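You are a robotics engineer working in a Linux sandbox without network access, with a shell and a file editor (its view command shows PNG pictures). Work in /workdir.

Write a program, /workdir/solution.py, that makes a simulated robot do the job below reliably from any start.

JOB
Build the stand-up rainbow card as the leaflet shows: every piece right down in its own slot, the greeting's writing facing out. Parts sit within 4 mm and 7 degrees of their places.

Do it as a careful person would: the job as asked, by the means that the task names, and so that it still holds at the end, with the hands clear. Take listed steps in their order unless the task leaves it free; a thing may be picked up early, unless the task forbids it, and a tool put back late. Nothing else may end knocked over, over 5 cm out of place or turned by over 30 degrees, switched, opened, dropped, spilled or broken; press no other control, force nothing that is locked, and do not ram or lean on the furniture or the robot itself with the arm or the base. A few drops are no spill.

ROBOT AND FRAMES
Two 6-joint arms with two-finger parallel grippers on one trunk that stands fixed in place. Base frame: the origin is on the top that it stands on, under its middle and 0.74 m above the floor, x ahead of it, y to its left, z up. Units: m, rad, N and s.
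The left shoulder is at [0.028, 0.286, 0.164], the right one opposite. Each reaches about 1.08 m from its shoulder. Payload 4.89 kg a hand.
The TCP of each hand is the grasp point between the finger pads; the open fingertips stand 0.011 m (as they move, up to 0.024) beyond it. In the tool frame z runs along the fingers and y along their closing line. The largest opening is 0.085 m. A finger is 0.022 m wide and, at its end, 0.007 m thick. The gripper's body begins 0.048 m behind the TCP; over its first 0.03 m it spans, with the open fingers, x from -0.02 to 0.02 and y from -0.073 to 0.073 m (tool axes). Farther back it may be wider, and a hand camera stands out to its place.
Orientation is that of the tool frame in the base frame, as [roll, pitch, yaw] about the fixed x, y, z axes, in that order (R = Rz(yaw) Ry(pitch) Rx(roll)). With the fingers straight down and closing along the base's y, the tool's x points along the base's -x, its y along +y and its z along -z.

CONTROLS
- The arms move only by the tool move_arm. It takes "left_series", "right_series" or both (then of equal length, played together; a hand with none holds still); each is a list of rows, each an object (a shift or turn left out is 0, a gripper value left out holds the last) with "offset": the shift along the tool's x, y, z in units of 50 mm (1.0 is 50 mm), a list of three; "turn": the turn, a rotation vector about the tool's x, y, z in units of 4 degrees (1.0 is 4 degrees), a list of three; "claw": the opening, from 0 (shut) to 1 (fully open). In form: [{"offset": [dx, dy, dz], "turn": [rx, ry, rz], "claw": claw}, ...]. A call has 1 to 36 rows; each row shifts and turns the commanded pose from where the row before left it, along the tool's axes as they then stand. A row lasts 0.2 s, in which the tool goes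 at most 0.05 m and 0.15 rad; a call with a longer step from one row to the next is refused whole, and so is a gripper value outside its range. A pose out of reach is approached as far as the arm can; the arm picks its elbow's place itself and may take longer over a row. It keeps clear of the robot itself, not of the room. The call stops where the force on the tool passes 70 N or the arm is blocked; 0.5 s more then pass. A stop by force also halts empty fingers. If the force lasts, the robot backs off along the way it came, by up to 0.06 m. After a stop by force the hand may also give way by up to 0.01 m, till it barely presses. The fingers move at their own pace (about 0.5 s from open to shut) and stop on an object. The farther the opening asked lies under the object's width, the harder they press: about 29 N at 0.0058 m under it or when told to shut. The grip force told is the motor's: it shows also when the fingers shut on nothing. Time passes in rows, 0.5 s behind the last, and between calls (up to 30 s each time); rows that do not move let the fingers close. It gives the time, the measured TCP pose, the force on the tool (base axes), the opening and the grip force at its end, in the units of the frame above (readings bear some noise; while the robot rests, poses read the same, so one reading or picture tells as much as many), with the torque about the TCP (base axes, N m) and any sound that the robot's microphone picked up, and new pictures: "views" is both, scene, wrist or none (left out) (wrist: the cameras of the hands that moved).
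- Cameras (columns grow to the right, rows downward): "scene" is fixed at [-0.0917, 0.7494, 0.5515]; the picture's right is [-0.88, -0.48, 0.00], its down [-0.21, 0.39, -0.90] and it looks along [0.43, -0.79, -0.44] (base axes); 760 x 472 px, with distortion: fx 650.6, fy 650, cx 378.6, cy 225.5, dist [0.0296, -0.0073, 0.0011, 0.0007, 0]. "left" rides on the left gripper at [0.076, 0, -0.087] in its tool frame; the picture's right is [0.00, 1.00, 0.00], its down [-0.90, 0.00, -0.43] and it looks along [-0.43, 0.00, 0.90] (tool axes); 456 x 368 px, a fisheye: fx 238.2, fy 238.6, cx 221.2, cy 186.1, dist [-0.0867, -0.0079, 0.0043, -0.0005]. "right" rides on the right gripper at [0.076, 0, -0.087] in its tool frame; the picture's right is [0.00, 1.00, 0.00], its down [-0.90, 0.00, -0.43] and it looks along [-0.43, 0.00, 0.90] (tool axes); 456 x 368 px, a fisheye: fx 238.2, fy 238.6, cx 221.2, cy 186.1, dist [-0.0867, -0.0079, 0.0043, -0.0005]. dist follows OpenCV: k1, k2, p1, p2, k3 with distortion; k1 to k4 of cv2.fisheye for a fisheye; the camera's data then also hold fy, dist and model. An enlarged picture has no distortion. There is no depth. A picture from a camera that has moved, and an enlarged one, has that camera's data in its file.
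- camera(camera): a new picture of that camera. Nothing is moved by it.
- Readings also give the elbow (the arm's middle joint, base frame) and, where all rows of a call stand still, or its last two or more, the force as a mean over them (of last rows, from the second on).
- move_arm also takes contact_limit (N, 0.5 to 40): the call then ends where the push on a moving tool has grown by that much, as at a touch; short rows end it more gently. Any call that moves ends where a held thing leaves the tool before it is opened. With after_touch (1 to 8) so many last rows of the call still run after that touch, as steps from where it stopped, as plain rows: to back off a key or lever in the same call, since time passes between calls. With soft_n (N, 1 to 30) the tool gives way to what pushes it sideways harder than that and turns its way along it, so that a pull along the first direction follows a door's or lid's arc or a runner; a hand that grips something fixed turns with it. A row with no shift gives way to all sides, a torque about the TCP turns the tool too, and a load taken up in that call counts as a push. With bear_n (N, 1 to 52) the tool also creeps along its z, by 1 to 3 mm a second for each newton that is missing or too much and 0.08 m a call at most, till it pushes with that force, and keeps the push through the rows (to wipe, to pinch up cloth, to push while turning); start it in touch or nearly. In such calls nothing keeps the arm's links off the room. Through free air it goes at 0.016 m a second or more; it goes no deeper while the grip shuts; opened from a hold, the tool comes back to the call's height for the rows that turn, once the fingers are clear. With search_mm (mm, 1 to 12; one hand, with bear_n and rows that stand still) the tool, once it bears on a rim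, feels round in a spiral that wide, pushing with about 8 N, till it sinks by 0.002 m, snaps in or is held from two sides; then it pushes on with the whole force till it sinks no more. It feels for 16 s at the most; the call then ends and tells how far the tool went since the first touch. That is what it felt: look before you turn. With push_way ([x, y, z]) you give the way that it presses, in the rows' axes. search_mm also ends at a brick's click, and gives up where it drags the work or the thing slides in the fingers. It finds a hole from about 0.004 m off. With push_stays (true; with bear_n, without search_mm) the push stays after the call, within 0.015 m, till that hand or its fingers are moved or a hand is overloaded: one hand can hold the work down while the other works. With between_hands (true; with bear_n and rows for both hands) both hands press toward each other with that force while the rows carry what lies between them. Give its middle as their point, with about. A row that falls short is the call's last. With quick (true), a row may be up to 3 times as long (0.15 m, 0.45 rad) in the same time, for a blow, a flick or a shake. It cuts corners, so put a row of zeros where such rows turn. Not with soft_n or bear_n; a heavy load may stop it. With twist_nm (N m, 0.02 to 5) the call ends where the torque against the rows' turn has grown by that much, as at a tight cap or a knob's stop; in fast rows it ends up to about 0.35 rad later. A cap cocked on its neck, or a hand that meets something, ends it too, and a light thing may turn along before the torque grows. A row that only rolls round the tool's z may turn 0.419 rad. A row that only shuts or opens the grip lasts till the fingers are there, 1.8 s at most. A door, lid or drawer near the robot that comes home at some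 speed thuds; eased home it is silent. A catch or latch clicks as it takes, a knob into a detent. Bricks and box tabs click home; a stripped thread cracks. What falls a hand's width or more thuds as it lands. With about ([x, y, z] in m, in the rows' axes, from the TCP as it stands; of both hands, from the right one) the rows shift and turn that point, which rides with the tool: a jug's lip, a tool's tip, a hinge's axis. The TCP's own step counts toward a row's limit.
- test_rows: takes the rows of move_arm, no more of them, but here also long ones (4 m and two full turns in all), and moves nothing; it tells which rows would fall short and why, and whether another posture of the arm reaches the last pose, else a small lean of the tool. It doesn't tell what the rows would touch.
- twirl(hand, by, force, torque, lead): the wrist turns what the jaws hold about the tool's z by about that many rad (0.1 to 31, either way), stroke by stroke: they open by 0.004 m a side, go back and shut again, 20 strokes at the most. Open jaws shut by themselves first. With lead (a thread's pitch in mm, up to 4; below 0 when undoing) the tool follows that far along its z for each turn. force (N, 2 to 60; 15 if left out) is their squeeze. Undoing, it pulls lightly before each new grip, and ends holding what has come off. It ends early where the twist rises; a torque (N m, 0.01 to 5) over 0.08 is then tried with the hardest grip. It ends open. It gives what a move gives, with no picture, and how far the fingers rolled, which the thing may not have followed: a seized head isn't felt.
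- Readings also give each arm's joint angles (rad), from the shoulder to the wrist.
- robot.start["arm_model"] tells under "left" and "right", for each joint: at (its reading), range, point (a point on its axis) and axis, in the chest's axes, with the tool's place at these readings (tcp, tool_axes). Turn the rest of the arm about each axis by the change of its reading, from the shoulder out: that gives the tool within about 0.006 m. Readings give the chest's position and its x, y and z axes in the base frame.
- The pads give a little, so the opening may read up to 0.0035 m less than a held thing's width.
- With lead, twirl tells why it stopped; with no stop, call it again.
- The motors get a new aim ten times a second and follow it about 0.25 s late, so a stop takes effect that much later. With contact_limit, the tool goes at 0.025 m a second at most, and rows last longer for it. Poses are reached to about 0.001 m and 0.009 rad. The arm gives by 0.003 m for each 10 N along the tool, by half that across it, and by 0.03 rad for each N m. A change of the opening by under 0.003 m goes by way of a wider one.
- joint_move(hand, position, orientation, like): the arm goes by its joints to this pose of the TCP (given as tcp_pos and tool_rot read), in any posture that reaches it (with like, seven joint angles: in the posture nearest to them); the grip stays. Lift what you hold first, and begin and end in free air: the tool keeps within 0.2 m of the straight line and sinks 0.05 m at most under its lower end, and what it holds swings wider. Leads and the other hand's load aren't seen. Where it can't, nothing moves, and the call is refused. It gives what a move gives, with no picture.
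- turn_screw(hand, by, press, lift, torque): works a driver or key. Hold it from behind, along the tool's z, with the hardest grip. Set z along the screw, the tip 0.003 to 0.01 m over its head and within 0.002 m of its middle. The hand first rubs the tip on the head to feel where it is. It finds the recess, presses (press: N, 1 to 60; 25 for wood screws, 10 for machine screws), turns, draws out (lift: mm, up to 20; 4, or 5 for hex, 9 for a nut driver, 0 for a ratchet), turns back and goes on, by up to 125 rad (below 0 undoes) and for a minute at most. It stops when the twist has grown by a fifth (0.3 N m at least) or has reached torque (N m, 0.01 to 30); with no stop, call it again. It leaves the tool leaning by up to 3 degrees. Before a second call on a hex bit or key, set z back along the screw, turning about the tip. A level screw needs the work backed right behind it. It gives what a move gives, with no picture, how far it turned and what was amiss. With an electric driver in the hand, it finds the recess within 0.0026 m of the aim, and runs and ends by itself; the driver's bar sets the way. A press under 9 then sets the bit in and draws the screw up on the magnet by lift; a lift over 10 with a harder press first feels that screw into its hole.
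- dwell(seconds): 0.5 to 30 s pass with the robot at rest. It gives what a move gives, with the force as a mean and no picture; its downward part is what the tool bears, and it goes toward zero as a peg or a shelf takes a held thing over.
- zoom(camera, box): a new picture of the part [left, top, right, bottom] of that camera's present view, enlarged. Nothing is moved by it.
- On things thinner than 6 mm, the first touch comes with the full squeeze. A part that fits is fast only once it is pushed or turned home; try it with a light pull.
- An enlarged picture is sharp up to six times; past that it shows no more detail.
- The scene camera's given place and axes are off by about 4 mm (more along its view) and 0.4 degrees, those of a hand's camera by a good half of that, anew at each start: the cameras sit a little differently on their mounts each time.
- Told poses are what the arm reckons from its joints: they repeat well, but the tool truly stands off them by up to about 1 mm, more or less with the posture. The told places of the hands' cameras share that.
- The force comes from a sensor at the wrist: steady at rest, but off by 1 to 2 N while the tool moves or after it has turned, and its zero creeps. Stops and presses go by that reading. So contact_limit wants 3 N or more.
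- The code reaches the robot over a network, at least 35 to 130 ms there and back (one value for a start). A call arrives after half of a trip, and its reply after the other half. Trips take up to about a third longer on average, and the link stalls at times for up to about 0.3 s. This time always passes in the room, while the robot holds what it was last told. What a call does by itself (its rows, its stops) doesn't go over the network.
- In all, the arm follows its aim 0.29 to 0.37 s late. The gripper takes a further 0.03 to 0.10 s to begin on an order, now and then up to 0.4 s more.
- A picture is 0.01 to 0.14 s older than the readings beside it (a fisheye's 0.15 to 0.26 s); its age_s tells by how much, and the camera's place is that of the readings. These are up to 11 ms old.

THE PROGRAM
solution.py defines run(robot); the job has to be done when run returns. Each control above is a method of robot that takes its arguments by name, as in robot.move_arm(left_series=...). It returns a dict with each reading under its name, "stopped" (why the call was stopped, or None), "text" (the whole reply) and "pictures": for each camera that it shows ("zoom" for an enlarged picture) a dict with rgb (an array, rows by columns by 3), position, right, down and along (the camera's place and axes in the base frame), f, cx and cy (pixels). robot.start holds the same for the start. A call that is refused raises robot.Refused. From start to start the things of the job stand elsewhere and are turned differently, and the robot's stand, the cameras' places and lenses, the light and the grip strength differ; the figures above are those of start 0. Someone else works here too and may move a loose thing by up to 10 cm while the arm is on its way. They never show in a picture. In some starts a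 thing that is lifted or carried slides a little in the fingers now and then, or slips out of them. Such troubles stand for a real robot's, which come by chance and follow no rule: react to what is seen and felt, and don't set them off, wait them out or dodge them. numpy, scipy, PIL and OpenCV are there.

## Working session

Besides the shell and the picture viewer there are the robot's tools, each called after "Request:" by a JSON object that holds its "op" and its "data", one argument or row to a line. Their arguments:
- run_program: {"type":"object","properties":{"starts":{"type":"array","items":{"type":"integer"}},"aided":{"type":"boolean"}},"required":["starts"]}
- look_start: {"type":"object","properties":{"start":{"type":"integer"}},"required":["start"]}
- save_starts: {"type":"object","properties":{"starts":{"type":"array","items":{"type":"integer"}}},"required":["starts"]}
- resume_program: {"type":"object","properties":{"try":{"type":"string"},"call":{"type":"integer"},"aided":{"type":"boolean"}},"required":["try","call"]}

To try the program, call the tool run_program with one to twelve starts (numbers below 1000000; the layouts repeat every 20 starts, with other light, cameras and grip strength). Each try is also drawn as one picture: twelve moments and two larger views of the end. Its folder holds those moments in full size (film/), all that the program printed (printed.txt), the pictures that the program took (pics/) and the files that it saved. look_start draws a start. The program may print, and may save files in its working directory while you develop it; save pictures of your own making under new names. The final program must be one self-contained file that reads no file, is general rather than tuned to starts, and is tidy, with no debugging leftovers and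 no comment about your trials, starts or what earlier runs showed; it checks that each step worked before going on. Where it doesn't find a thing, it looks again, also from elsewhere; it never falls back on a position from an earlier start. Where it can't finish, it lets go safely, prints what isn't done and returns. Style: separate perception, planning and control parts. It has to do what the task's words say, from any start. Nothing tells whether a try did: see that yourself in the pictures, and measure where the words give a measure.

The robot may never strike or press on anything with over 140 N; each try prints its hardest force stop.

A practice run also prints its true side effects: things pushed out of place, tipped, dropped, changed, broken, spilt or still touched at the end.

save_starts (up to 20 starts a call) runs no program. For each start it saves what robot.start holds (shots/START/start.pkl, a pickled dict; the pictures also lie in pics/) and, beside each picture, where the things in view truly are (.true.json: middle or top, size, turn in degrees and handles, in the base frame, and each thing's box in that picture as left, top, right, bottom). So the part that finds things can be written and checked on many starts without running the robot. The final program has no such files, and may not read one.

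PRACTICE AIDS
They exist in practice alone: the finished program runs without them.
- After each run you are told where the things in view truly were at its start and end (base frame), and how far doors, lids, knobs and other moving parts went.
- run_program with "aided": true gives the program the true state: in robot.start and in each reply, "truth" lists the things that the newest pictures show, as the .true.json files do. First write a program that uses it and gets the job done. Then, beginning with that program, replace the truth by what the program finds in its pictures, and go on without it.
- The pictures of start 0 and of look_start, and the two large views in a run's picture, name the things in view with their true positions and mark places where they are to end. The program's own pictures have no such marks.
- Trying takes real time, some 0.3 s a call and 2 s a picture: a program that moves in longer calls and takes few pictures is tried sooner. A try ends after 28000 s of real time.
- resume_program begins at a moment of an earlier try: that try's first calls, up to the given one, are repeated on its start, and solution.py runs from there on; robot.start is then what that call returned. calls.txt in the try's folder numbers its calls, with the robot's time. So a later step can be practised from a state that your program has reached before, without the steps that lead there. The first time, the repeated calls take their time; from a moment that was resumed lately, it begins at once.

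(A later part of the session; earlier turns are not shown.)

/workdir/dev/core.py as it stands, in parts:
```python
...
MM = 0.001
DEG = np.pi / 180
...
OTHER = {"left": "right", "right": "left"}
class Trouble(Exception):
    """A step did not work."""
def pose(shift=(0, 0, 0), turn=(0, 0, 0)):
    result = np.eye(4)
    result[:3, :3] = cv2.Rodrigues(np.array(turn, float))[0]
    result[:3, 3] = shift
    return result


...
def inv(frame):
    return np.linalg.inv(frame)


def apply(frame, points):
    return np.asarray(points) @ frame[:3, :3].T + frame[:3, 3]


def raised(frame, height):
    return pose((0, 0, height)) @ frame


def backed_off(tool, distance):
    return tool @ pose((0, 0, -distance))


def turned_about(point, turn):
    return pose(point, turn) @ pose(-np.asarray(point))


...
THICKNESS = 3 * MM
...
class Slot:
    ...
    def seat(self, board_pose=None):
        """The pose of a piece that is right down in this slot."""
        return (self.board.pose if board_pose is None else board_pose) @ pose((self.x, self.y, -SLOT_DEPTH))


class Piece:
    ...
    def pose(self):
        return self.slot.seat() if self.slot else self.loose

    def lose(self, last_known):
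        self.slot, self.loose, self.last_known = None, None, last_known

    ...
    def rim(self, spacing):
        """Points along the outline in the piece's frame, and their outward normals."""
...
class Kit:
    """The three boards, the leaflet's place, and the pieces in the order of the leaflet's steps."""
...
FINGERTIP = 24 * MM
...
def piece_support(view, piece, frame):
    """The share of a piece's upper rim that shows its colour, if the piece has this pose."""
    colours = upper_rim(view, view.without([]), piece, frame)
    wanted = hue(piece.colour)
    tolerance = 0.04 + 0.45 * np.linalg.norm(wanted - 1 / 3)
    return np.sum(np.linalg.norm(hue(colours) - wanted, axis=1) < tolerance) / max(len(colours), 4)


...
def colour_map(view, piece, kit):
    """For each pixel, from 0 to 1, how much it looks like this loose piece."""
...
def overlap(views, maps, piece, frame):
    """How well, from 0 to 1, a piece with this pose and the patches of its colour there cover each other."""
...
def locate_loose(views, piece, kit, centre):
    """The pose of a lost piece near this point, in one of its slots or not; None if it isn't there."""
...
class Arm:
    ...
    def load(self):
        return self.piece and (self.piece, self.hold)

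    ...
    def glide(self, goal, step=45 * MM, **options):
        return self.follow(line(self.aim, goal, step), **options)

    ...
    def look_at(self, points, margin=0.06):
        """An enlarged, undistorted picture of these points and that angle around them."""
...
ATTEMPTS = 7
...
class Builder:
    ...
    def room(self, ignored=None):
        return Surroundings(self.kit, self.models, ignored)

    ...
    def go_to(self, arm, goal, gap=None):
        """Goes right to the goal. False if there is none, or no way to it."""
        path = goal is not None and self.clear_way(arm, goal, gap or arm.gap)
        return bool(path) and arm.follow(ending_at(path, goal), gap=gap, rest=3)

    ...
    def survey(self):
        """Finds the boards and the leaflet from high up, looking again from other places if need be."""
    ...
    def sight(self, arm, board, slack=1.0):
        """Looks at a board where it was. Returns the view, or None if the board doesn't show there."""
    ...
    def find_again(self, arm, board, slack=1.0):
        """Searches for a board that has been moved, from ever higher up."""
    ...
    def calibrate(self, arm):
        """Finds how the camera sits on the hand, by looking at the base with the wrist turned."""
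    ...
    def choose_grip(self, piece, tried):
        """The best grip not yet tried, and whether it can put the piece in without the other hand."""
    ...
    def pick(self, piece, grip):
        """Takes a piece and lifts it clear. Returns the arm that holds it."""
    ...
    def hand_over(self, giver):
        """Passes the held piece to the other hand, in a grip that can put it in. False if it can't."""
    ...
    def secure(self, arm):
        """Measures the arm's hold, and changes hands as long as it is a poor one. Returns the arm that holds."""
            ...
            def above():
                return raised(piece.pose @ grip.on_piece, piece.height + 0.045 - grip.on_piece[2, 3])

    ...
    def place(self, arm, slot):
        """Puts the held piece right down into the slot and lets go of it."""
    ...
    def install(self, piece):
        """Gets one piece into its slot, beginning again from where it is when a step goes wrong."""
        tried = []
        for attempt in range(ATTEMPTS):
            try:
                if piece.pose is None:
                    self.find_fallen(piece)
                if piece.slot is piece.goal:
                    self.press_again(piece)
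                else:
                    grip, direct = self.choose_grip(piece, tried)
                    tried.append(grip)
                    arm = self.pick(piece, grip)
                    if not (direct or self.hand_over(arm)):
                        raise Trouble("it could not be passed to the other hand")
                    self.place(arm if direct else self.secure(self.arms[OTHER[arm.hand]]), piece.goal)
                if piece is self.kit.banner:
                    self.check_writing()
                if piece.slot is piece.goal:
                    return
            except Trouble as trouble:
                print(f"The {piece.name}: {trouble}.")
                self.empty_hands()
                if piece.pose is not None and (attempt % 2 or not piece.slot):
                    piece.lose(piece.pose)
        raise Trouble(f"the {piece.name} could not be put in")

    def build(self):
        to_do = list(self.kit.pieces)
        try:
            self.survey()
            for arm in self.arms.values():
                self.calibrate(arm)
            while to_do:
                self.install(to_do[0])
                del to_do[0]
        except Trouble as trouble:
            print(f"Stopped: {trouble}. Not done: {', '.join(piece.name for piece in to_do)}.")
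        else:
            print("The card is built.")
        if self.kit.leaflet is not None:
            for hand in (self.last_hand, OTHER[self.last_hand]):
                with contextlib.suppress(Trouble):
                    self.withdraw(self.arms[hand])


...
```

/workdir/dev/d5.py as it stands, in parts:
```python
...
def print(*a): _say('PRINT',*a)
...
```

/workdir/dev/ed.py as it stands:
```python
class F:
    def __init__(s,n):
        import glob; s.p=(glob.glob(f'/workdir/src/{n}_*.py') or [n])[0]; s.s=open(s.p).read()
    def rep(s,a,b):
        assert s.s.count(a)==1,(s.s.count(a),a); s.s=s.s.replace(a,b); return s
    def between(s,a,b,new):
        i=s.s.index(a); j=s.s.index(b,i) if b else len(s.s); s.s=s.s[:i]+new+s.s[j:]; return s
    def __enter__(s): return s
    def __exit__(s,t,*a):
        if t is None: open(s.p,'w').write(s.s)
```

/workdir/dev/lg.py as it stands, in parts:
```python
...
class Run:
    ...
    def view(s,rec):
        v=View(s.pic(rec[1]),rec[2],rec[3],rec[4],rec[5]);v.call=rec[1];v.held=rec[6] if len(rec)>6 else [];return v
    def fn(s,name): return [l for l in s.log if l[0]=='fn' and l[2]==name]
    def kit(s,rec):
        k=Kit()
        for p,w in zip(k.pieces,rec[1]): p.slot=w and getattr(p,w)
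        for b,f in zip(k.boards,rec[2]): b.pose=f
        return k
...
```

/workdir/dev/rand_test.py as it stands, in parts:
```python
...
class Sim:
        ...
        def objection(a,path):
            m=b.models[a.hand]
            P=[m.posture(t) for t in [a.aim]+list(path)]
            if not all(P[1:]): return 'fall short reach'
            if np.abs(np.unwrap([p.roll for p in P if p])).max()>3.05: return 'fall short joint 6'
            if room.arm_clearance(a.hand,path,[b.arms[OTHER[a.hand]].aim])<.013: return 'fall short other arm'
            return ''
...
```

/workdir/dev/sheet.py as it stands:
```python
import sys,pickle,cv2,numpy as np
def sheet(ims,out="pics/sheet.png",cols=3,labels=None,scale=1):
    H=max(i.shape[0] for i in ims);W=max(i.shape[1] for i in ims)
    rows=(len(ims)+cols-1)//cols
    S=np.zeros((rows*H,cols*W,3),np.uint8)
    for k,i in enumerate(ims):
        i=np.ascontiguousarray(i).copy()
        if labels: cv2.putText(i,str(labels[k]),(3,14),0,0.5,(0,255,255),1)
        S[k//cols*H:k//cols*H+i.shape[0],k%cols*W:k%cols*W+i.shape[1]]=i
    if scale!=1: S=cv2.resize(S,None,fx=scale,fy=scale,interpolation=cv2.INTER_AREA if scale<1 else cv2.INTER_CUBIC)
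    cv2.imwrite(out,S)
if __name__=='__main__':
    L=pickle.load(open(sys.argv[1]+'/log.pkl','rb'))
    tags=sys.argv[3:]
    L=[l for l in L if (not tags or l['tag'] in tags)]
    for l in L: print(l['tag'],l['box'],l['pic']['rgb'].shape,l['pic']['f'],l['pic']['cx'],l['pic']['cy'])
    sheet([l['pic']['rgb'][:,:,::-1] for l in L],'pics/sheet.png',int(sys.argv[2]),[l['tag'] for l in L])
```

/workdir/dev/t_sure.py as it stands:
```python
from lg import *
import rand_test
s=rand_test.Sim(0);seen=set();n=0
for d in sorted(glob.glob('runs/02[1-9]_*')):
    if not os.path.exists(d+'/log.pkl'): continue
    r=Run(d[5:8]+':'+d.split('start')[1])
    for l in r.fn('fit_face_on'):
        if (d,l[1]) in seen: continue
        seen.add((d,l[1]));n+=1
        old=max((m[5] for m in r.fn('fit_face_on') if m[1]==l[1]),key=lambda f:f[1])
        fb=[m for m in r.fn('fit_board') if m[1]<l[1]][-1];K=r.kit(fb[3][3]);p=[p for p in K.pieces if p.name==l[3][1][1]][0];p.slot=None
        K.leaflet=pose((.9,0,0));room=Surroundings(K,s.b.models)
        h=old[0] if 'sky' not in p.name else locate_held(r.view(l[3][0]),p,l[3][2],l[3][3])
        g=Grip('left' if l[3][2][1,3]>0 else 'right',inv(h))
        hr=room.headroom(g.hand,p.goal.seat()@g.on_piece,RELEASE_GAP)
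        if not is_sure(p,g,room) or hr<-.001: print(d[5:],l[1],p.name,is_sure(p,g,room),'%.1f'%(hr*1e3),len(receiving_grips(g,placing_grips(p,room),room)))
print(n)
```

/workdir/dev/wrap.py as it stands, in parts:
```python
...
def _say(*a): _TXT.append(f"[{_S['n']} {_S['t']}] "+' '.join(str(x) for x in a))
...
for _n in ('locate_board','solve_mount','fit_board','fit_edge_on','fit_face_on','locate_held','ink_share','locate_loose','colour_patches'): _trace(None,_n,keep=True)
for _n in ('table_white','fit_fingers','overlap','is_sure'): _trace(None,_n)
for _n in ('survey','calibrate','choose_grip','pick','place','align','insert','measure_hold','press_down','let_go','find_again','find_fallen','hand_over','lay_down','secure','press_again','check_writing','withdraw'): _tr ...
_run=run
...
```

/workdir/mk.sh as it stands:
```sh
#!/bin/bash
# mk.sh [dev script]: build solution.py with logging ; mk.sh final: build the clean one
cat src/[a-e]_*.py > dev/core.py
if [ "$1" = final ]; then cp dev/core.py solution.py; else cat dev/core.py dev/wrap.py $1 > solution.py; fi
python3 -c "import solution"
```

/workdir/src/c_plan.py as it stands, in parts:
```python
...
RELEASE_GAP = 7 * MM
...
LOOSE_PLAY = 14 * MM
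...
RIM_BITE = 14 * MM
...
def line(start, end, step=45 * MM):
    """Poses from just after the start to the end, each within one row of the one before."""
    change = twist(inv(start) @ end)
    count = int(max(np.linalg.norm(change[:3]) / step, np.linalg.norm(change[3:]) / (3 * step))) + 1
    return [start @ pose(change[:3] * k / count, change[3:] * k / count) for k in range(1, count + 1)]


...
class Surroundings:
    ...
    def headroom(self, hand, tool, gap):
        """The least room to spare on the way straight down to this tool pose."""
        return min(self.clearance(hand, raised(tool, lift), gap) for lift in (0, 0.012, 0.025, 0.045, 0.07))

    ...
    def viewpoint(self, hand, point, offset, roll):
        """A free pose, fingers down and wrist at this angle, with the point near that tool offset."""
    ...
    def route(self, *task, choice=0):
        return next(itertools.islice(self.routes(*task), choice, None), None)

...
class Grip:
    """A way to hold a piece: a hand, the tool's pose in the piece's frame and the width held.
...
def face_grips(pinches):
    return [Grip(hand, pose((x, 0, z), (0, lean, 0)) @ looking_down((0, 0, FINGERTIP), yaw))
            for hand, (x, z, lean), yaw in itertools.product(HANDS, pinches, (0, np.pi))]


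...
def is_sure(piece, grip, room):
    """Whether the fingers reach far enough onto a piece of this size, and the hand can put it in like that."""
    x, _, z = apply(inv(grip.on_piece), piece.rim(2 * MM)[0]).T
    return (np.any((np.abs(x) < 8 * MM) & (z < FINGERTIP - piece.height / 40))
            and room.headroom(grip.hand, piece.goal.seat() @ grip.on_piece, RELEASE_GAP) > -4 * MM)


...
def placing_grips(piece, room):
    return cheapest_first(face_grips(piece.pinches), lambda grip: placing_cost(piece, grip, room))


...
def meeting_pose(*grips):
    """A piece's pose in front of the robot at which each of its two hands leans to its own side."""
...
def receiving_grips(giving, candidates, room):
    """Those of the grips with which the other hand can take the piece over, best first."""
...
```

```bash
cd /workdir/dev && python3 - <<'E'
from ed import F
with F('c') as f:
    f.between('def loose_grips(','    for hand, (x, z, turn, width)','''def rim_grips(piece):
    """Grips on the faces, all round the rim."""
    points, normals = piece.rim(max(piece.height / 4, 15 * MM))
    tips = points - RIM_BITE * normals
    return face_grips(np.c_[tips[:, 0], tips[:, 2], np.arctan2(normals[:, 0], normals[:, 2])])


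def loose_grips(piece):
    """Further grips for a fallen piece: round the rim, also aslant, and on its edges."""
    grips = [Grip(grip.hand, grip.on_piece, slant=slant * DEG) for grip in rim_grips(piece) for slant in (0, 35, -35)]
''')
    f.between('def is_sure(','def cheapest_first','''def is_sure(piece, grip, room):
    """Whether the fingers reach far enough onto the piece from above, and the hand can put it in like that."""
    x, _, z = apply(inv(grip.on_piece), piece.rim(2 * MM)[0]).T
    tool = piece.goal.seat() @ grip.on_piece
    return (np.any((np.abs(x) < 8 * MM) & (z < FINGERTIP - piece.height / 40))
            and tool[2, 2] < -0.55 and room.headroom(grip.hand, tool, RELEASE_GAP) > -4 * MM)


''')
    f.rep('''def relay_grips(''','''def passing_grips(piece, giving, room):
    """Grips for the other hand: those that can put the piece in, then those that can pass it back to one."""
    placing = placing_grips(piece, room)
    for grip in receiving_grips(giving, placing, room):
        taken, placed = meeting_pose(giving, grip) @ grip.on_piece, piece.goal.seat() @ grip.on_piece
        if room.route(grip.hand, taken, placed, THICKNESS, (piece, inv(grip.on_piece))):
            yield grip
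    for grip in receiving_grips(giving, rim_grips(piece), room):
        if receiving_grips(grip, placing, room):
            yield grip


def relay_grips(''')
with F('e') as f:
    f.between('    def hand_over(','            if taker.glide(backed_off(pinch, LOOSE','''    def hand_over(self, giver):
        """Passes the held piece to the other hand. False if it can't."""
        piece, taker = giver.piece, self.arms[OTHER[giver.hand]]
        giving, gap = Grip(giver.hand, inv(giver.hold), giver.gap), THICKNESS + 2 * LOOSE_PLAY
        for grip in itertools.islice(passing_grips(piece, giving, self.room()), 12):
            meeting = meeting_pose(giving, grip)
            pinch = meeting @ grip.on_piece
            waiting = backed_off(pinch, 0.14)
            if not (self.go_to(taker, waiting, gap) and self.go_to(giver, meeting @ giving.on_piece)
                    and np.allclose(taker.aim, waiting, atol=0.02) and not taker.objection(line(waiting, pinch))):
                continue
''')
    f.rep("taker.piece, taker.hold = load","taker.piece, taker.hold = piece, inv(grip.on_piece)")
E
cd /workdir && ./mk.sh final && sed -i "s/len(receiving_grips(g,placing_grips(p,room),room)))/[((apply(q.on_piece,(0,0,FINGERTIP))[::2]*1e3).round().tolist(),int(np.degrees(np.arccos(-q.on_piece[2,2])))) for q in itertools.islice(passing_grips(p,g,room),3)])/" dev/t_sure.py && timeout 560 python3 dev/t_sure.py
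```

```text
022_start16 388 green arch False 9.8 [([16.0, 62.0], 25), ([50.0, 38.0], 32), ([50.0, 38.0], 32)]
022_start16 476 green arch False 9.2 [([-16.0, 62.0], 25), ([-16.0, 62.0], 25), ([-50.0, 38.0], 32)]
022_start4 534 blue arch True -2.4 [([7.0, 53.0], 14), ([11.0, 51.0], 25), ([11.0, 51.0], 25)]
022_start4 558 blue arch True -1.9 [([7.0, 53.0], 14), ([11.0, 51.0], 25), ([11.0, 51.0], 25)]
022_start4 583 blue arch True -2.1 [([7.0, 53.0], 14), ([11.0, 51.0], 25), ([11.0, 51.0], 25)]
022_start4 608 blue arch True -2.7 [([7.0, 53.0], 14), ([11.0, 51.0], 25), ([11.0, 51.0], 25)]
022_start4 626 blue arch True -2.4 [([7.0, 53.0], 14), ([11.0, 51.0], 25), ([11.0, 51.0], 25)]
023_start36 388 sun False 45.7 [([-5.0, 11.0], 90), ([-5.0, 11.0], 90), ([-11.0, 44.0], 90)]
029_start13 214 sky panel False 101.9 [([86.0, 50.0], 90), ([86.0, 50.0], 90), ([86.0, 93.0], 90)]
029_start13 237 sky panel False 101.9 [([86.0, 50.0], 90), ([86.0, 50.0], 90), ([86.0, 93.0], 90)]
029_start13 261 sky panel False 101.9 [([86.0, 50.0], 90), ([86.0, 50.0], 90), ([86.0, 93.0], 90)]
029_start13 310 sky panel False 101.9 [([86.0, 50.0], 90), ([86.0, 50.0], 90), ([86.0, 93.0], 90)]
029_start3 87 sky panel False -302.9 [([86.0, 50.0], 90), ([86.0, 50.0], 90), ([86.0, 93.0], 90)]
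029_start3 114 sky panel False -302.8 [([86.0, 50.0], 90), ([86.0, 50.0], 90), ([86.0, 93.0], 90)]
029_start3 145 sky panel False -305.9 [([86.0, 50.0], 90), ([86.0, 50.0], 90), ([86.0, 93.0], 90)]
029_start3 195 sky panel False -305.9 [([86.0, 50.0], 90), ([86.0, 50.0], 90), ([86.0, 93.0], 90)]
029_start3 264 sky panel False -305.9 [([86.0, 50.0], 90), ([86.0, 50.0], 90), ([86.0, 93.0], 90)]
029_start3 335 sky panel False -305.7 [([86.0, 50.0], 90), ([86.0, 50.0], 90), ([86.0, 93.0], 90)]
029_start3 360 sky panel False -304.1 [([-34.0, 152.0], 25), ([-34.0, 152.0], 25), ([86.0, 50.0], 90)]
029_start3 387 sky panel False -304.0 [([-34.0, 152.0], 25), ([-34.0, 152.0], 25), ([86.0, 50.0], 90)]
029_start3 440 sky panel False -303.9 [([-34.0, 152.0], 25), ([-34.0, 152.0], 25), ([86.0, 50.0], 90)]
029_start3 504 sky panel False -303.2 [([-34.0, 152.0], 25), ([-34.0, 152.0], 25), ([86.0, 50.0], 90)]
029_start3 566 sky panel False -303.2 [([-34.0, 152.0], 25), ([-34.0, 152.0], 25), ([86.0, 50.0], 90)]
147
```

```bash
cd /workdir/dev && python3 - <<'E'
from ed import F
with F('b') as f:
    f.rep("rim, normals = piece.rim((piece.height + piece.half_width) / 16)","rim, normals = piece.rim(min((piece.height + piece.half_width) / 16, 11 * MM))")
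    f.rep('''        turns = Rotation.from_rotvec(change[:, 3:] * (2, 2, 1) / rim.std(axis=0).max()) * turns[parents]
''','''        half_turns = Rotation.from_rotvec(np.outer(np.arange(len(parents)) % 60 == 1, (0, np.pi, 0)))
        turns = Rotation.from_rotvec(change[:, 3:] * (2, 2, 1) / rim.std(axis=0).max()) * turns[parents] * half_turns
''')
E
cd /workdir && ./mk.sh final && cat > dev/t_loose.py <<'E'
from lg import *
import time
p=Kit().pieces[-1];print(p.rim(.011)[0].mean(axis=0)*1e3)
for d in sorted(glob.glob('runs/02[1-9]_*')):
    if not os.path.exists(d+'/log.pkl'): continue
    r=Run(d[5:8]+':'+d.split('start')[1])
    for l in r.fn('locate_loose'):
        if 'sky' not in l[3][1][1] or l[5] is None: continue
        K=r.kit(l[3][2]);p=K.pieces[-1];views=[r.view(x) for x in l[3][0]];t=time.time()
        F=locate_loose(views,p,K,l[3][3]);maps=[colour_map(v,p,K) for v in views]
        U=turned_about((0,0,p.height/2),(0,np.pi,0))
        print(d[5:],l[1],None if F is None else (np.round(F[:3,2]@l[5][:3,2],3),(apply(F,(0,0,.086))-apply(l[5],(0,0,.086)))*1e3,[round(float(overlap(views,maps,p,G)),3) for G in (l[5],l[5]@U,F,F@U)]),round(time.time()-t,1),flush=True)
E
timeout 560 python3 dev/t_loose.py
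```

```text
[ 0.03  0.   85.47]
023_start55 451 (np.float64(-0.988), array([ 11.67, -15.71, -11.01]), [0.867, 0.856, 0.889, 0.868]) 3.1
023_start55 466 (np.float64(1.0), array([0., 0., 0.]), [0.822, 0.816, 0.822, 0.816]) 3.0
029_start13 66 (np.float64(1.0), array([-0.03, -0.13, -0.06]), [0.964, 0.951, 0.964, 0.951]) 3.0
029_start13 164 (np.float64(1.0), array([-0.06,  0.21, -0.1 ]), [0.968, 0.955, 0.969, 0.955]) 3.2
029_start13 184 (np.float64(1.0), array([-0.07,  0.06, -0.06]), [0.966, 0.952, 0.967, 0.954]) 3.0
029_start13 396 (np.float64(1.0), array([ 0.07, -0.09, -0.05]), [0.957, 0.945, 0.956, 0.945]) 2.9
029_start2 66 (np.float64(1.0), array([-0.25, -0.06,  0.08]), [0.953, 0.944, 0.951, 0.941]) 3.0
029_start2 137 (np.float64(1.0), array([ 0.18, -0.01,  0.14]), [0.968, 0.955, 0.966, 0.954]) 2.9
029_start2 157 (np.float64(1.0), array([ 0.17,  0.04, -0.1 ]), [0.965, 0.953, 0.966, 0.954]) 3.0
029_start3 64 (np.float64(-0.999), array([-2.19,  1.26,  1.43]), [0.941, 0.953, 0.958, 0.945]) 3.0
029_start3 588 (np.float64(1.0), array([ 0.07,  0.  , -0.16]), [0.964, 0.952, 0.964, 0.952]) 2.9
029_start3 656 (np.float64(1.0), array([ 0.17, -0.01, -0.27]), [0.961, 0.95, 0.962, 0.951]) 3.0
029_start3 678 (np.float64(1.0), array([0.01, 0.06, 0.12]), [0.961, 0.951, 0.961, 0.951]) 2.7
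029_start9 66 (np.float64(1.0), array([ 0.12, -0.07, -0.07]), [0.956, 0.944, 0.955, 0.944]) 2.9
029_start9 140 (np.float64(1.0), array([-0.28,  0.01, -0.2 ]), [0.965, 0.952, 0.967, 0.953]) 3.1
029_start9 164 (np.float64(1.0), array([ 0.09,  0.27, -0.1 ]), [0.964, 0.95, 0.964, 0.951]) 3.0
029_start9 186 (np.float64(1.0), array([-0.03,  0.16,  0.01]), [0.962, 0.949, 0.961, 0.948]) 2.8
029_start9 207 (np.float64(1.0), array([ 0.31, -0.09, -0.33]), [0.964, 0.95, 0.966, 0.952]) 2.9
029_start9 229 (np.float64(1.0), array([ 0.02, -0.23,  0.07]), [0.963, 0.949, 0.964, 0.95]) 2.8
```

```bash
cd /workdir && cat > dev/d6.py <<'E'

# practice set-up: the sky panel is taken by its very edge, and later passed on upside down
def print(*a): _say('PRINT',*a)
def _dev(robot):
    import builtins
    s=Builder(robot);s.survey()
    for a in s.arms.values(): s.calibrate(a)
    sky=s.kit.pieces[-1];out=[]
    for k in range(2):
        try:
            grip=s.choose_grip(sky,[])[0] if sky.slot is sky.home else placing_grips(sky,s.room(sky))[0]
            if k==0:
                arm=s.pick(sky,Grip(grip.hand,raised(grip.on_piece,.017)));arm.hold=inv(grip.on_piece)
            else:
                arm=s.pick(sky,grip);U=turned_about((0,0,sky.height/2),(0,np.pi,0))
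                arm.hold=arm.hold@U
                for _ in range(2):
                    if not is_sure(sky,Grip(arm.hand,inv(arm.hold)),s.room()) and s.hand_over(arm): arm=s.arms[OTHER[arm.hand]]
                arm=s.secure(arm)
            s.place(arm,sky.goal);out.append('ok')
        except Trouble as e:
            out.append('FAIL '+str(e));break
    builtins.print(*out)
    raise SystemExit(1)
E
./mk.sh dev/d6.py
```

```text
(no output)
```

Request:
{"op": "run_program", "data": {
  "starts": [3,8,15,2],
  "aided": true
}}

```text
start 3: the program crashed; ended at 344 s after 179 calls; force stops 0; side effects: none; picture: runs/030_start3/film.png
truly, at the start (base frame, m): slotted card base middle [0.195, 0.027, 0.01], turned 72.0 degrees; greeting banner middle [0.206, -0.204, 0.024], turned -93.0 degrees; paper cloud middle [0.261, -0.16, 0.03], turned -93.0 degrees; paper cloud middle [0.256, -0.253, 0.03], turned -93.0 degrees; purple rainbow arch middle [0.188, 0.335, 0.034], turned -95.0 degrees; blue rainbow arch middle [0.222, 0.332, 0.04], turned -95.0 degrees; green rainbow arch middle [0.256, 0.329, 0.046], turned -95.0 degrees; yellow rainbow arch middle [0.29, 0.326, 0.052], turned -95.0 degrees; orange rainbow arch middle [0.324, 0.323, 0.058], turned -95.0 degrees; red rainbow arch middle [0.358, 0.32, 0.064], turned -95.0 degrees; pink paper balloon middle [0.317, -0.167, 0.071], turned -93.0 degrees; teal paper balloon middle [0.311, -0.251, 0.083], turned -93.0 degrees; purple paper balloon middle [0.371, -0.253, 0.086], turned -93.0 degrees; paper sun middle [0.376, -0.173, 0.083], turned -93.0 degrees; sky panel middle [0.39, 0.317, 0.09], turned -95.0 degrees; rainbow card leaflet middle [0.54, 0.074, 0.133], turned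 -89.0 degrees
truly, at the end (base frame, m): slotted card base middle [0.195, 0.027, 0.01], turned 73.0 degrees; greeting banner middle [0.206, -0.204, 0.024], turned -93.0 degrees; paper cloud middle [0.261, -0.16, 0.03], turned -93.0 degrees; paper cloud middle [0.256, -0.253, 0.03], turned -93.0 degrees; purple rainbow arch middle [0.188, 0.335, 0.034], turned -95.0 degrees; blue rainbow arch middle [0.222, 0.332, 0.04], turned -95.0 degrees; green rainbow arch middle [0.256, 0.329, 0.046], turned -95.0 degrees; yellow rainbow arch middle [0.29, 0.326, 0.052], turned -95.0 degrees; orange rainbow arch middle [0.324, 0.323, 0.058], turned -95.0 degrees; red rainbow arch middle [0.358, 0.32, 0.064], turned -95.0 degrees; pink paper balloon middle [0.317, -0.167, 0.071], turned -93.0 degrees; teal paper balloon middle [0.311, -0.251, 0.083], turned -93.0 degrees; purple paper balloon middle [0.371, -0.253, 0.086], turned -93.0 degrees; paper sun middle [0.376, -0.173, 0.083], turned -93.0 degrees; sky panel middle [0.138, 0.045, 0.09], turned 73.0 degrees; wide drying rack middle [0.29, 0.326, 0.01], turned -95.0 degrees
ok ok

start 8: the program crashed; ended at 404 s after 199 calls; force stops 0; side effects: none; picture: runs/030_start8/film.png
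truly, at the start (base frame, m): slotted card base middle [0.257, -0.111, 0.01], turned -158.0 degrees; greeting banner middle [0.255, -0.345, 0.024], turned -90.0 degrees; paper cloud middle [0.307, -0.298, 0.03], turned -90.0 degrees; paper cloud middle [0.307, -0.392, 0.03], turned -90.0 degrees; purple rainbow arch middle [0.243, 0.119, 0.034], turned -82.0 degrees; blue rainbow arch middle [0.277, 0.124, 0.04], turned -82.0 degrees; green rainbow arch middle [0.31, 0.129, 0.046], turned -82.0 degrees; yellow rainbow arch middle [0.344, 0.134, 0.052], turned -82.0 degrees; orange rainbow arch middle [0.378, 0.139, 0.058], turned -82.0 degrees; red rainbow arch middle [0.411, 0.144, 0.064], turned -82.0 degrees; pink paper balloon middle [0.364, -0.303, 0.071], turned -90.0 degrees; teal paper balloon middle [0.363, -0.387, 0.083], turned -90.0 degrees; purple paper balloon middle [0.422, -0.385, 0.086], turned -90.0 degrees; paper sun middle [0.422, -0.305, 0.083], turned -90.0 degrees; sky panel middle [0.444, 0.148, 0.09], turned -82.0 degrees; rainbow card leaflet middle [0.6, -0.135, 0.133], turned -92.0 degrees
truly, at the end (base frame, m): slotted card base middle [0.257, -0.111, 0.01], turned -158.0 degrees; greeting banner middle [0.255, -0.345, 0.024], turned -90.0 degrees; paper cloud middle [0.307, -0.298, 0.03], turned -90.0 degrees; paper cloud middle [0.307, -0.392, 0.03], turned -90.0 degrees; purple rainbow arch middle [0.243, 0.119, 0.034], turned -82.0 degrees; blue rainbow arch middle [0.277, 0.124, 0.04], turned -82.0 degrees; green rainbow arch middle [0.31, 0.129, 0.046], turned -82.0 degrees; yellow rainbow arch middle [0.344, 0.134, 0.052], turned -82.0 degrees; orange rainbow arch middle [0.378, 0.139, 0.058], turned -82.0 degrees; red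 rainbow arch middle [0.411, 0.144, 0.064], turned -82.0 degrees; pink paper balloon middle [0.364, -0.303, 0.071], turned -90.0 degrees; teal paper balloon middle [0.363, -0.387, 0.083], turned -90.0 degrees; purple paper balloon middle [0.422, -0.385, 0.086], turned -90.0 degrees; paper sun middle [0.422, -0.305, 0.083], turned -90.0 degrees; sky panel middle [0.28, -0.168, 0.09], turned -158.0 degrees; narrow drying rack middle [0.34, -0.345, 0.01], turned -90.0 degrees
ok ok

start 15: the program crashed; ended at 359 s after 181 calls; force stops 0; side effects: none; picture: runs/030_start15/film.png
truly, at the start (base frame, m): slotted card base middle [0.148, 0.212, 0.01], turned -136.0 degrees; greeting banner middle [0.255, -0.045, 0.024], turned -90.0 degrees; paper cloud middle [0.307, 0.002, 0.03], turned -90.0 degrees; paper cloud middle [0.307, -0.092, 0.03], turned -90.0 degrees; purple rainbow arch middle [0.238, 0.46, 0.034], turned -90.0 degrees; blue rainbow arch middle [0.272, 0.46, 0.04], turned -90.0 degrees; green rainbow arch middle [0.306, 0.46, 0.046], turned -90.0 degrees; yellow rainbow arch middle [0.34, 0.46, 0.052], turned -90.0 degrees; orange rainbow arch middle [0.374, 0.46, 0.058], turned -90.0 degrees; red rainbow arch middle [0.408, 0.46, 0.064], turned -90.0 degrees; pink paper balloon middle [0.364, -0.003, 0.071], turned -90.0 degrees; teal paper balloon middle [0.363, -0.087, 0.083], turned -90.0 degrees; purple paper balloon middle [0.422, -0.085, 0.086], turned -90.0 degrees; paper sun middle [0.422, -0.005, 0.083], turned -90.0 degrees; sky panel middle [0.441, 0.46, 0.09], turned -90.0 degrees; rainbow card leaflet middle [0.584, 0.191, 0.133], turned -88.0 degrees
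truly, at the end (base frame, m): slotted card base middle [0.148, 0.212, 0.01], turned -136.0 degrees; greeting banner middle [0.255, -0.045, 0.024], turned -90.0 degrees; paper cloud middle [0.307, 0.002, 0.03], turned -90.0 degrees; paper cloud middle [0.307, -0.092, 0.03], turned -90.0 degrees; purple rainbow arch middle [0.238, 0.46, 0.034], turned -90.0 degrees; blue rainbow arch middle [0.272, 0.46, 0.04], turned -90.0 degrees; green rainbow arch middle [0.306, 0.46, 0.046], turned -90.0 degrees; yellow rainbow arch middle [0.34, 0.46, 0.052], turned -90.0 degrees; orange rainbow arch middle [0.374, 0.46, 0.058], turned -90.0 degrees; red rainbow arch middle [0.408, 0.46, 0.064], turned -90.0 degrees; pink paper balloon middle [0.364, -0.003, 0.071], turned -90.0 degrees; teal paper balloon middle [0.363, -0.087, 0.083], turned -90.0 degrees; purple paper balloon middle [0.422, -0.085, 0.086], turned -90.0 degrees; paper sun middle [0.422, -0.005, 0.083], turned -90.0 degrees; sky panel middle [0.189, 0.17, 0.09], turned -136.0 degrees; narrow drying rack middle [0.34, -0.045, 0.01], turned -90.0 degrees
ok ok

start 2: the program crashed; ended at 369 s after 186 calls; force stops 0; side effects: none; picture: runs/030_start2/film.png
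truly, at the start (base frame, m): slotted card base middle [0.212, 0.085, 0.01], turned 4.0 degrees; greeting banner middle [0.263, -0.202, 0.024], turned -91.0 degrees; paper cloud middle [0.316, -0.156, 0.03], turned -91.0 degrees; paper cloud middle [0.315, -0.25, 0.03], turned -91.0 degrees; purple rainbow arch middle [0.238, 0.31, 0.034], turned -90.0 degrees; blue rainbow arch middle [0.272, 0.31, 0.04], turned -90.0 degrees; green rainbow arch middle [0.306, 0.31, 0.046], turned -90.0 degrees; yellow rainbow arch middle [0.34, 0.31, 0.052], turned -90.0 degrees; orange rainbow arch middle [0.374, 0.31, 0.058], turned -90.0 degrees; red rainbow arch middle [0.408, 0.31, 0.064], turned -90.0 degrees; pink paper balloon middle [0.372, -0.161, 0.071], turned -91.0 degrees; teal paper balloon middle [0.37, -0.245, 0.083], turned -91.0 degrees; purple paper balloon middle [0.43, -0.244, 0.086], turned -91.0 degrees; paper sun middle [0.431, -0.164, 0.083], turned -91.0 degrees; sky panel middle [0.441, 0.31, 0.09], turned -90.0 degrees; rainbow card leaflet middle [0.594, 0.098, 0.133], turned -88.0 degrees
truly, at the end (base frame, m): slotted card base middle [0.212, 0.085, 0.01], turned 4.0 degrees; greeting banner middle [0.263, -0.202, 0.024], turned -91.0 degrees; paper cloud middle [0.316, -0.156, 0.03], turned -91.0 degrees; purple rainbow arch middle [0.238, 0.31, 0.034], turned -90.0 degrees; blue rainbow arch middle [0.272, 0.31, 0.04], turned -90.0 degrees; green rainbow arch middle [0.306, 0.31, 0.046], turned -90.0 degrees; yellow rainbow arch middle [0.34, 0.31, 0.052], turned -90.0 degrees; orange rainbow arch middle [0.374, 0.31, 0.058], turned -90.0 degrees; red rainbow arch middle [0.408, 0.31, 0.064], turned -90.0 degrees; pink paper balloon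 middle [0.372, -0.161, 0.071], turned -91.0 degrees; teal paper balloon middle [0.37, -0.245, 0.083], turned -91.0 degrees; purple paper balloon middle [0.43, -0.244, 0.086], turned -91.0 degrees; paper sun middle [0.431, -0.164, 0.083], turned -91.0 degrees; sky panel middle [0.207, 0.145, 0.09], turned 5.0 degrees; wide drying rack middle [0.34, 0.31, 0.01], turned -90.0 degrees; rainbow card leaflet middle [0.594, 0.098, 0.133], turned -88.0 degrees
ok ok
```

```bash
cd /workdir && for d in runs/030_*; do echo $d; grep -v '   move' $d/trace.txt | grep -E 'hand_over ->|insert|is_sure|!|> pick' | sed -E 's/ cpu.*//; s/^\[[0-9]+ [0-9.]+\] +//; s/sky panel//' | tr '\n' ';' | cut -c1-700; echo; python3 - $d <<'E'
import pickle,sys
L=pickle.load(open(sys.argv[1]+'/log.pkl','rb'))
T=[t for e in L if e[0]=='call' for t in e[4].get('truth') or [] if t['name']=='sky panel'];print(T[-1])
E
done
```

```text
runs/030_start15
> pick   Grip(left x21 side1.0 lean-0 w3 z193 s0.0);is_sure  -> False;hand_over -> True;is_sure  -> False;hand_over -> True;is_sure  -> True;insert -> -0.0003;> pick   Grip(left x21 side1.0 lean-0 w3 z176 s0.0);is_sure  -> False;hand_over -> True;is_sure  -> False;hand_over -> True;is_sure  -> False;hand_over -> True;is_sure  -> False;hand_over -> True;is_sure  -> True;insert -> -0.0003;

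{'name': 'sky panel', 'centre': [0.189, 0.17, 0.09], 'size': [0.2, 0.003, 0.172], 'yaw': -136.0, 'tilt': 1, 'foot_top_z': [0.004, 0.176]}
runs/030_start2
> pick   Grip(left x21 side1.0 lean-0 w3 z193 s0.0);is_sure  -> False;hand_over -> True;is_sure  -> False;hand_over -> True;is_sure  -> True;insert -> -0.0001;> pick   Grip(left x21 side1.0 lean-0 w3 z176 s0.0);is_sure  -> False;hand_over -> True;is_sure  -> False;hand_over -> True;is_sure  -> False;hand_over -> True;is_sure  -> False;hand_over -> True;is_sure  -> True;insert -> 0.0002;

{'name': 'sky panel', 'centre': [0.207, 0.145, 0.09], 'size': [0.2, 0.003, 0.172], 'yaw': 5.0, 'tilt': 0, 'foot_top_z': [0.004, 0.176]}
runs/030_start3
> pick   Grip(left x21 side1.0 lean-0 w3 z193 s0.0);is_sure  -> False;hand_over -> True;is_sure  -> False;hand_over -> True;is_sure  -> True;insert -> 0.0002;> pick   Grip(left x21 side1.0 lean-0 w3 z176 s0.0);is_sure  -> False;hand_over -> True;is_sure  -> False;hand_over -> True;is_sure  -> False;hand_over -> True;is_sure  -> False;hand_over -> True;is_sure  -> True;insert -> 0.0000;

{'name': 'sky panel', 'centre': [0.138, 0.045, 0.09], 'size': [0.2, 0.003, 0.172], 'yaw': 73.0, 'tilt': 0, 'foot_top_z': [0.004, 0.176]}
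runs/030_start8
> pick   Grip(left x21 side1.0 lean-0 w3 z193 s0.0);is_sure  -> False;hand_over -> True;is_sure  -> False;hand_over -> True;is_sure  -> True;insert -> -0.0006;> pick   Grip(left x21 side1.0 lean-0 w3 z176 s0.0);is_sure  -> False;hand_over -> True;is_sure  -> False;hand_over -> True;is_sure  -> False;hand_over -> True;is_sure  -> False;hand_over -> True;is_sure  -> True;insert -> -0.0001;

{'name': 'sky panel', 'centre': [0.28, -0.168, 0.09], 'size': [0.2, 0.003, 0.172], 'yaw': -158.0, 'tilt': 1, 'foot_top_z': [0.004, 0.176]}
```

```bash
cd /workdir && cat > dev/t_last.py <<'E'
from lg import *
A=[];B=[]
for d in sorted(glob.glob('runs/02[1-4]_*')):
    if not os.path.exists(d+'/log.pkl'): continue
    r=Run(d[5:8]+':'+d.split('start')[1])
    fb=[m for m in r.fn('fit_board') if m[3][1][1]=='card base']
    m=fb[-1];K=r.kit(m[3][3])
    if not all(p.slot is p.goal for p in K.pieces): continue
    K.base.pose=m[5][0];v=r.view(m[3][0])
    A.append([piece_support(v,p,p.pose) for p in K.pieces])
    if min(A[-1])<.25: print(d[5:],np.array(A[-1]))
    m=[m for m in fb if m[3][3][1][2]=='goal'][0];K.base.pose=m[5][0];v=r.view(m[3][0])
    B.append([piece_support(v,p,p.pose) for p in K.pieces])
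print(len(A));print(np.percentile(A,(0,10,50),axis=0));print(np.percentile(B,(50,90,100),axis=0))
E
timeout 560 python3 dev/t_last.py
```

```text
022_start16 [1.   1.   1.   1.   1.   1.   1.   1.   0.28 0.   1.   1.   1.   1.  ]
022_start2 [1. 1. 1. 1. 1. 1. 1. 1. 1. 0. 1. 1. 1. 1.]
023_start21 [1.   1.   1.   1.   1.   1.   1.   1.   0.42 0.   1.   1.   1.   1.  ]
023_start23 [1.   1.   1.   1.   1.   1.   1.   0.73 0.37 0.   0.82 1.   1.   1.  ]
023_start24 [1.   1.   1.   1.   1.   1.   1.   1.   0.32 0.   0.14 1.   1.   1.  ]
023_start28 [1.   1.   1.   1.   1.   1.   1.   0.37 0.78 0.   0.   0.   1.   0.  ]
023_start29 [1.   1.   1.   1.   1.   1.   1.   0.37 0.36 0.   0.88 1.   1.   1.  ]
023_start30 [1.   1.   1.   1.   1.   1.   1.   0.76 1.   0.   0.2  1.   1.   1.  ]
023_start32 [1.   1.   1.   1.   1.   1.   1.   0.29 0.3  0.   0.   1.   1.   1.  ]
023_start36 [1.   1.   1.   1.   1.   1.   1.   1.   0.37 0.   1.   1.   1.   1.  ]
023_start38 [1.  1.  1.  1.  1.  1.  1.  1.  0.1 0.  1.  1.  1.  1. ]
023_start55 [1.   1.   1.   1.   1.   0.98 1.   0.99 1.   0.49 1.   1.   0.   1.  ]
024_start27 [1.   0.96 0.89 1.   1.   1.   1.   1.   0.85 0.   1.   1.   1.   1.  ]
024_start31 [1.   1.   1.   1.   1.   1.   1.   0.31 0.89 0.   1.   1.   1.   1.  ]
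024_start33 [1.   1.   1.   1.   1.   1.   1.   0.35 0.82 1.   0.   1.   0.   1.  ]
024_start34 [1.   1.   1.   1.   1.   1.   1.   0.39 0.16 0.   0.   1.   1.   0.  ]
024_start37 [1.   1.   1.   1.   1.   1.   0.98 0.99 0.49 0.   1.   1.   0.   0.97]
024_start39 [1.   1.   1.   1.   1.   1.   1.   1.   0.28 0.   1.   0.   1.   1.  ]
18
[[1.   0.96 0.89 1.   1.   0.98 0.98 0.29 0.1  0.   0.   0.   0.   0.  ]
 [1.   1.   1.   1.   1.   1.   1.   0.34 0.24 0.   0.   0.7  0.   0.68]
 [1.   1.   1.   1.   1.   1.   1.   0.99 0.39 0.   1.   1.   1.   1.  ]]
[[1.   0.88 1.   0.   0.   0.28 0.   0.   0.   0.   0.   0.   0.   0.  ]
 [1.   1.   1.   0.   0.   0.44 0.11 0.   0.   0.   0.   0.   0.   0.  ]
 [1.   1.   1.   0.   0.   0.45 0.2  0.   0.   0.   0.   0.   0.   0.  ]]
```

```bash
cd /workdir/dev && python3 - <<'E'
from ed import F
with F('e') as f:
    f.between('    def build(self):','        except Trouble as trouble:\n            print(f"Stopped','''    def inspect(self):
        """Looks at the whole card from above. Returns the pieces that don't show in their slots."""
        base, unseen = self.kit.base, list(self.kit.pieces)
        for hand, roll in itertools.product((self.last_hand, OTHER[self.last_hand]), (0, 120, -120)):
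            arm, spot = self.arms[hand], self.room().viewpoint(hand, base.pose[:3, 3], (0.06, 0, 0.3), roll * DEG)
            if unseen and self.go_to(arm, spot):
                if self.sight(arm, base) is None:
                    self.find_again(arm, base)
                view = arm.look_at(np.vstack([apply(piece.pose, piece.points) for piece in unseen]))
                unseen = [piece for piece in unseen if piece_support(view, piece, piece.pose) < 0.6]
        return unseen

    def build(self):
        to_do = list(self.kit.pieces)
        try:
            self.survey()
            for arm in self.arms.values():
                self.calibrate(arm)
            for _ in range(2):
                while to_do:
                    self.install(to_do[0])
                    del to_do[0]
                to_do = self.inspect()
                if not to_do:
                    break
            else:
                raise Trouble("not all pieces show in their slots")
''')
    f.rep('''        tried = []
        for attempt in range(ATTEMPTS):
            try:
                if piece.pose is None:''','''        tried = []
        if piece.slot is piece.goal:
            piece.lose(piece.pose)
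        for attempt in range(ATTEMPTS):
            try:
                if piece.pose is None:''')
with F('/workdir/dev/wrap.py') as f:
    f.rep("'lay_down','secure'","'lay_down','secure','inspect'")
    f.rep("'overlap','is_sure'","'overlap','is_sure'")
E
cd /workdir && ./mk.sh && timeout 400 python3 dev/rand_test.py 0 4
```

```text
0 ok (0.24 -0.04 6) leaf 59 r0 r4 r4 l0 l0 l0 l0 l33 l40 r0 r0 r0 r0 l0 14
1 ok (0.31 0.11 80) leaf 10 r0 r4 r4 r15 r0 r0 l0 l33 l40 r0 r0 r0 r0 l0 17
2 ok (0.21 0.09 4) leaf 65 r0 r4 r4 l0 l0 l0 l0 l33 l40 r0 r0 r0 r0 l0 13
3 ok (0.20 0.03 72) leaf 55 r0 r4 l4 r0 r0 l0 l0 l33 l40 r0 r0 r0 r0 l0 15
```

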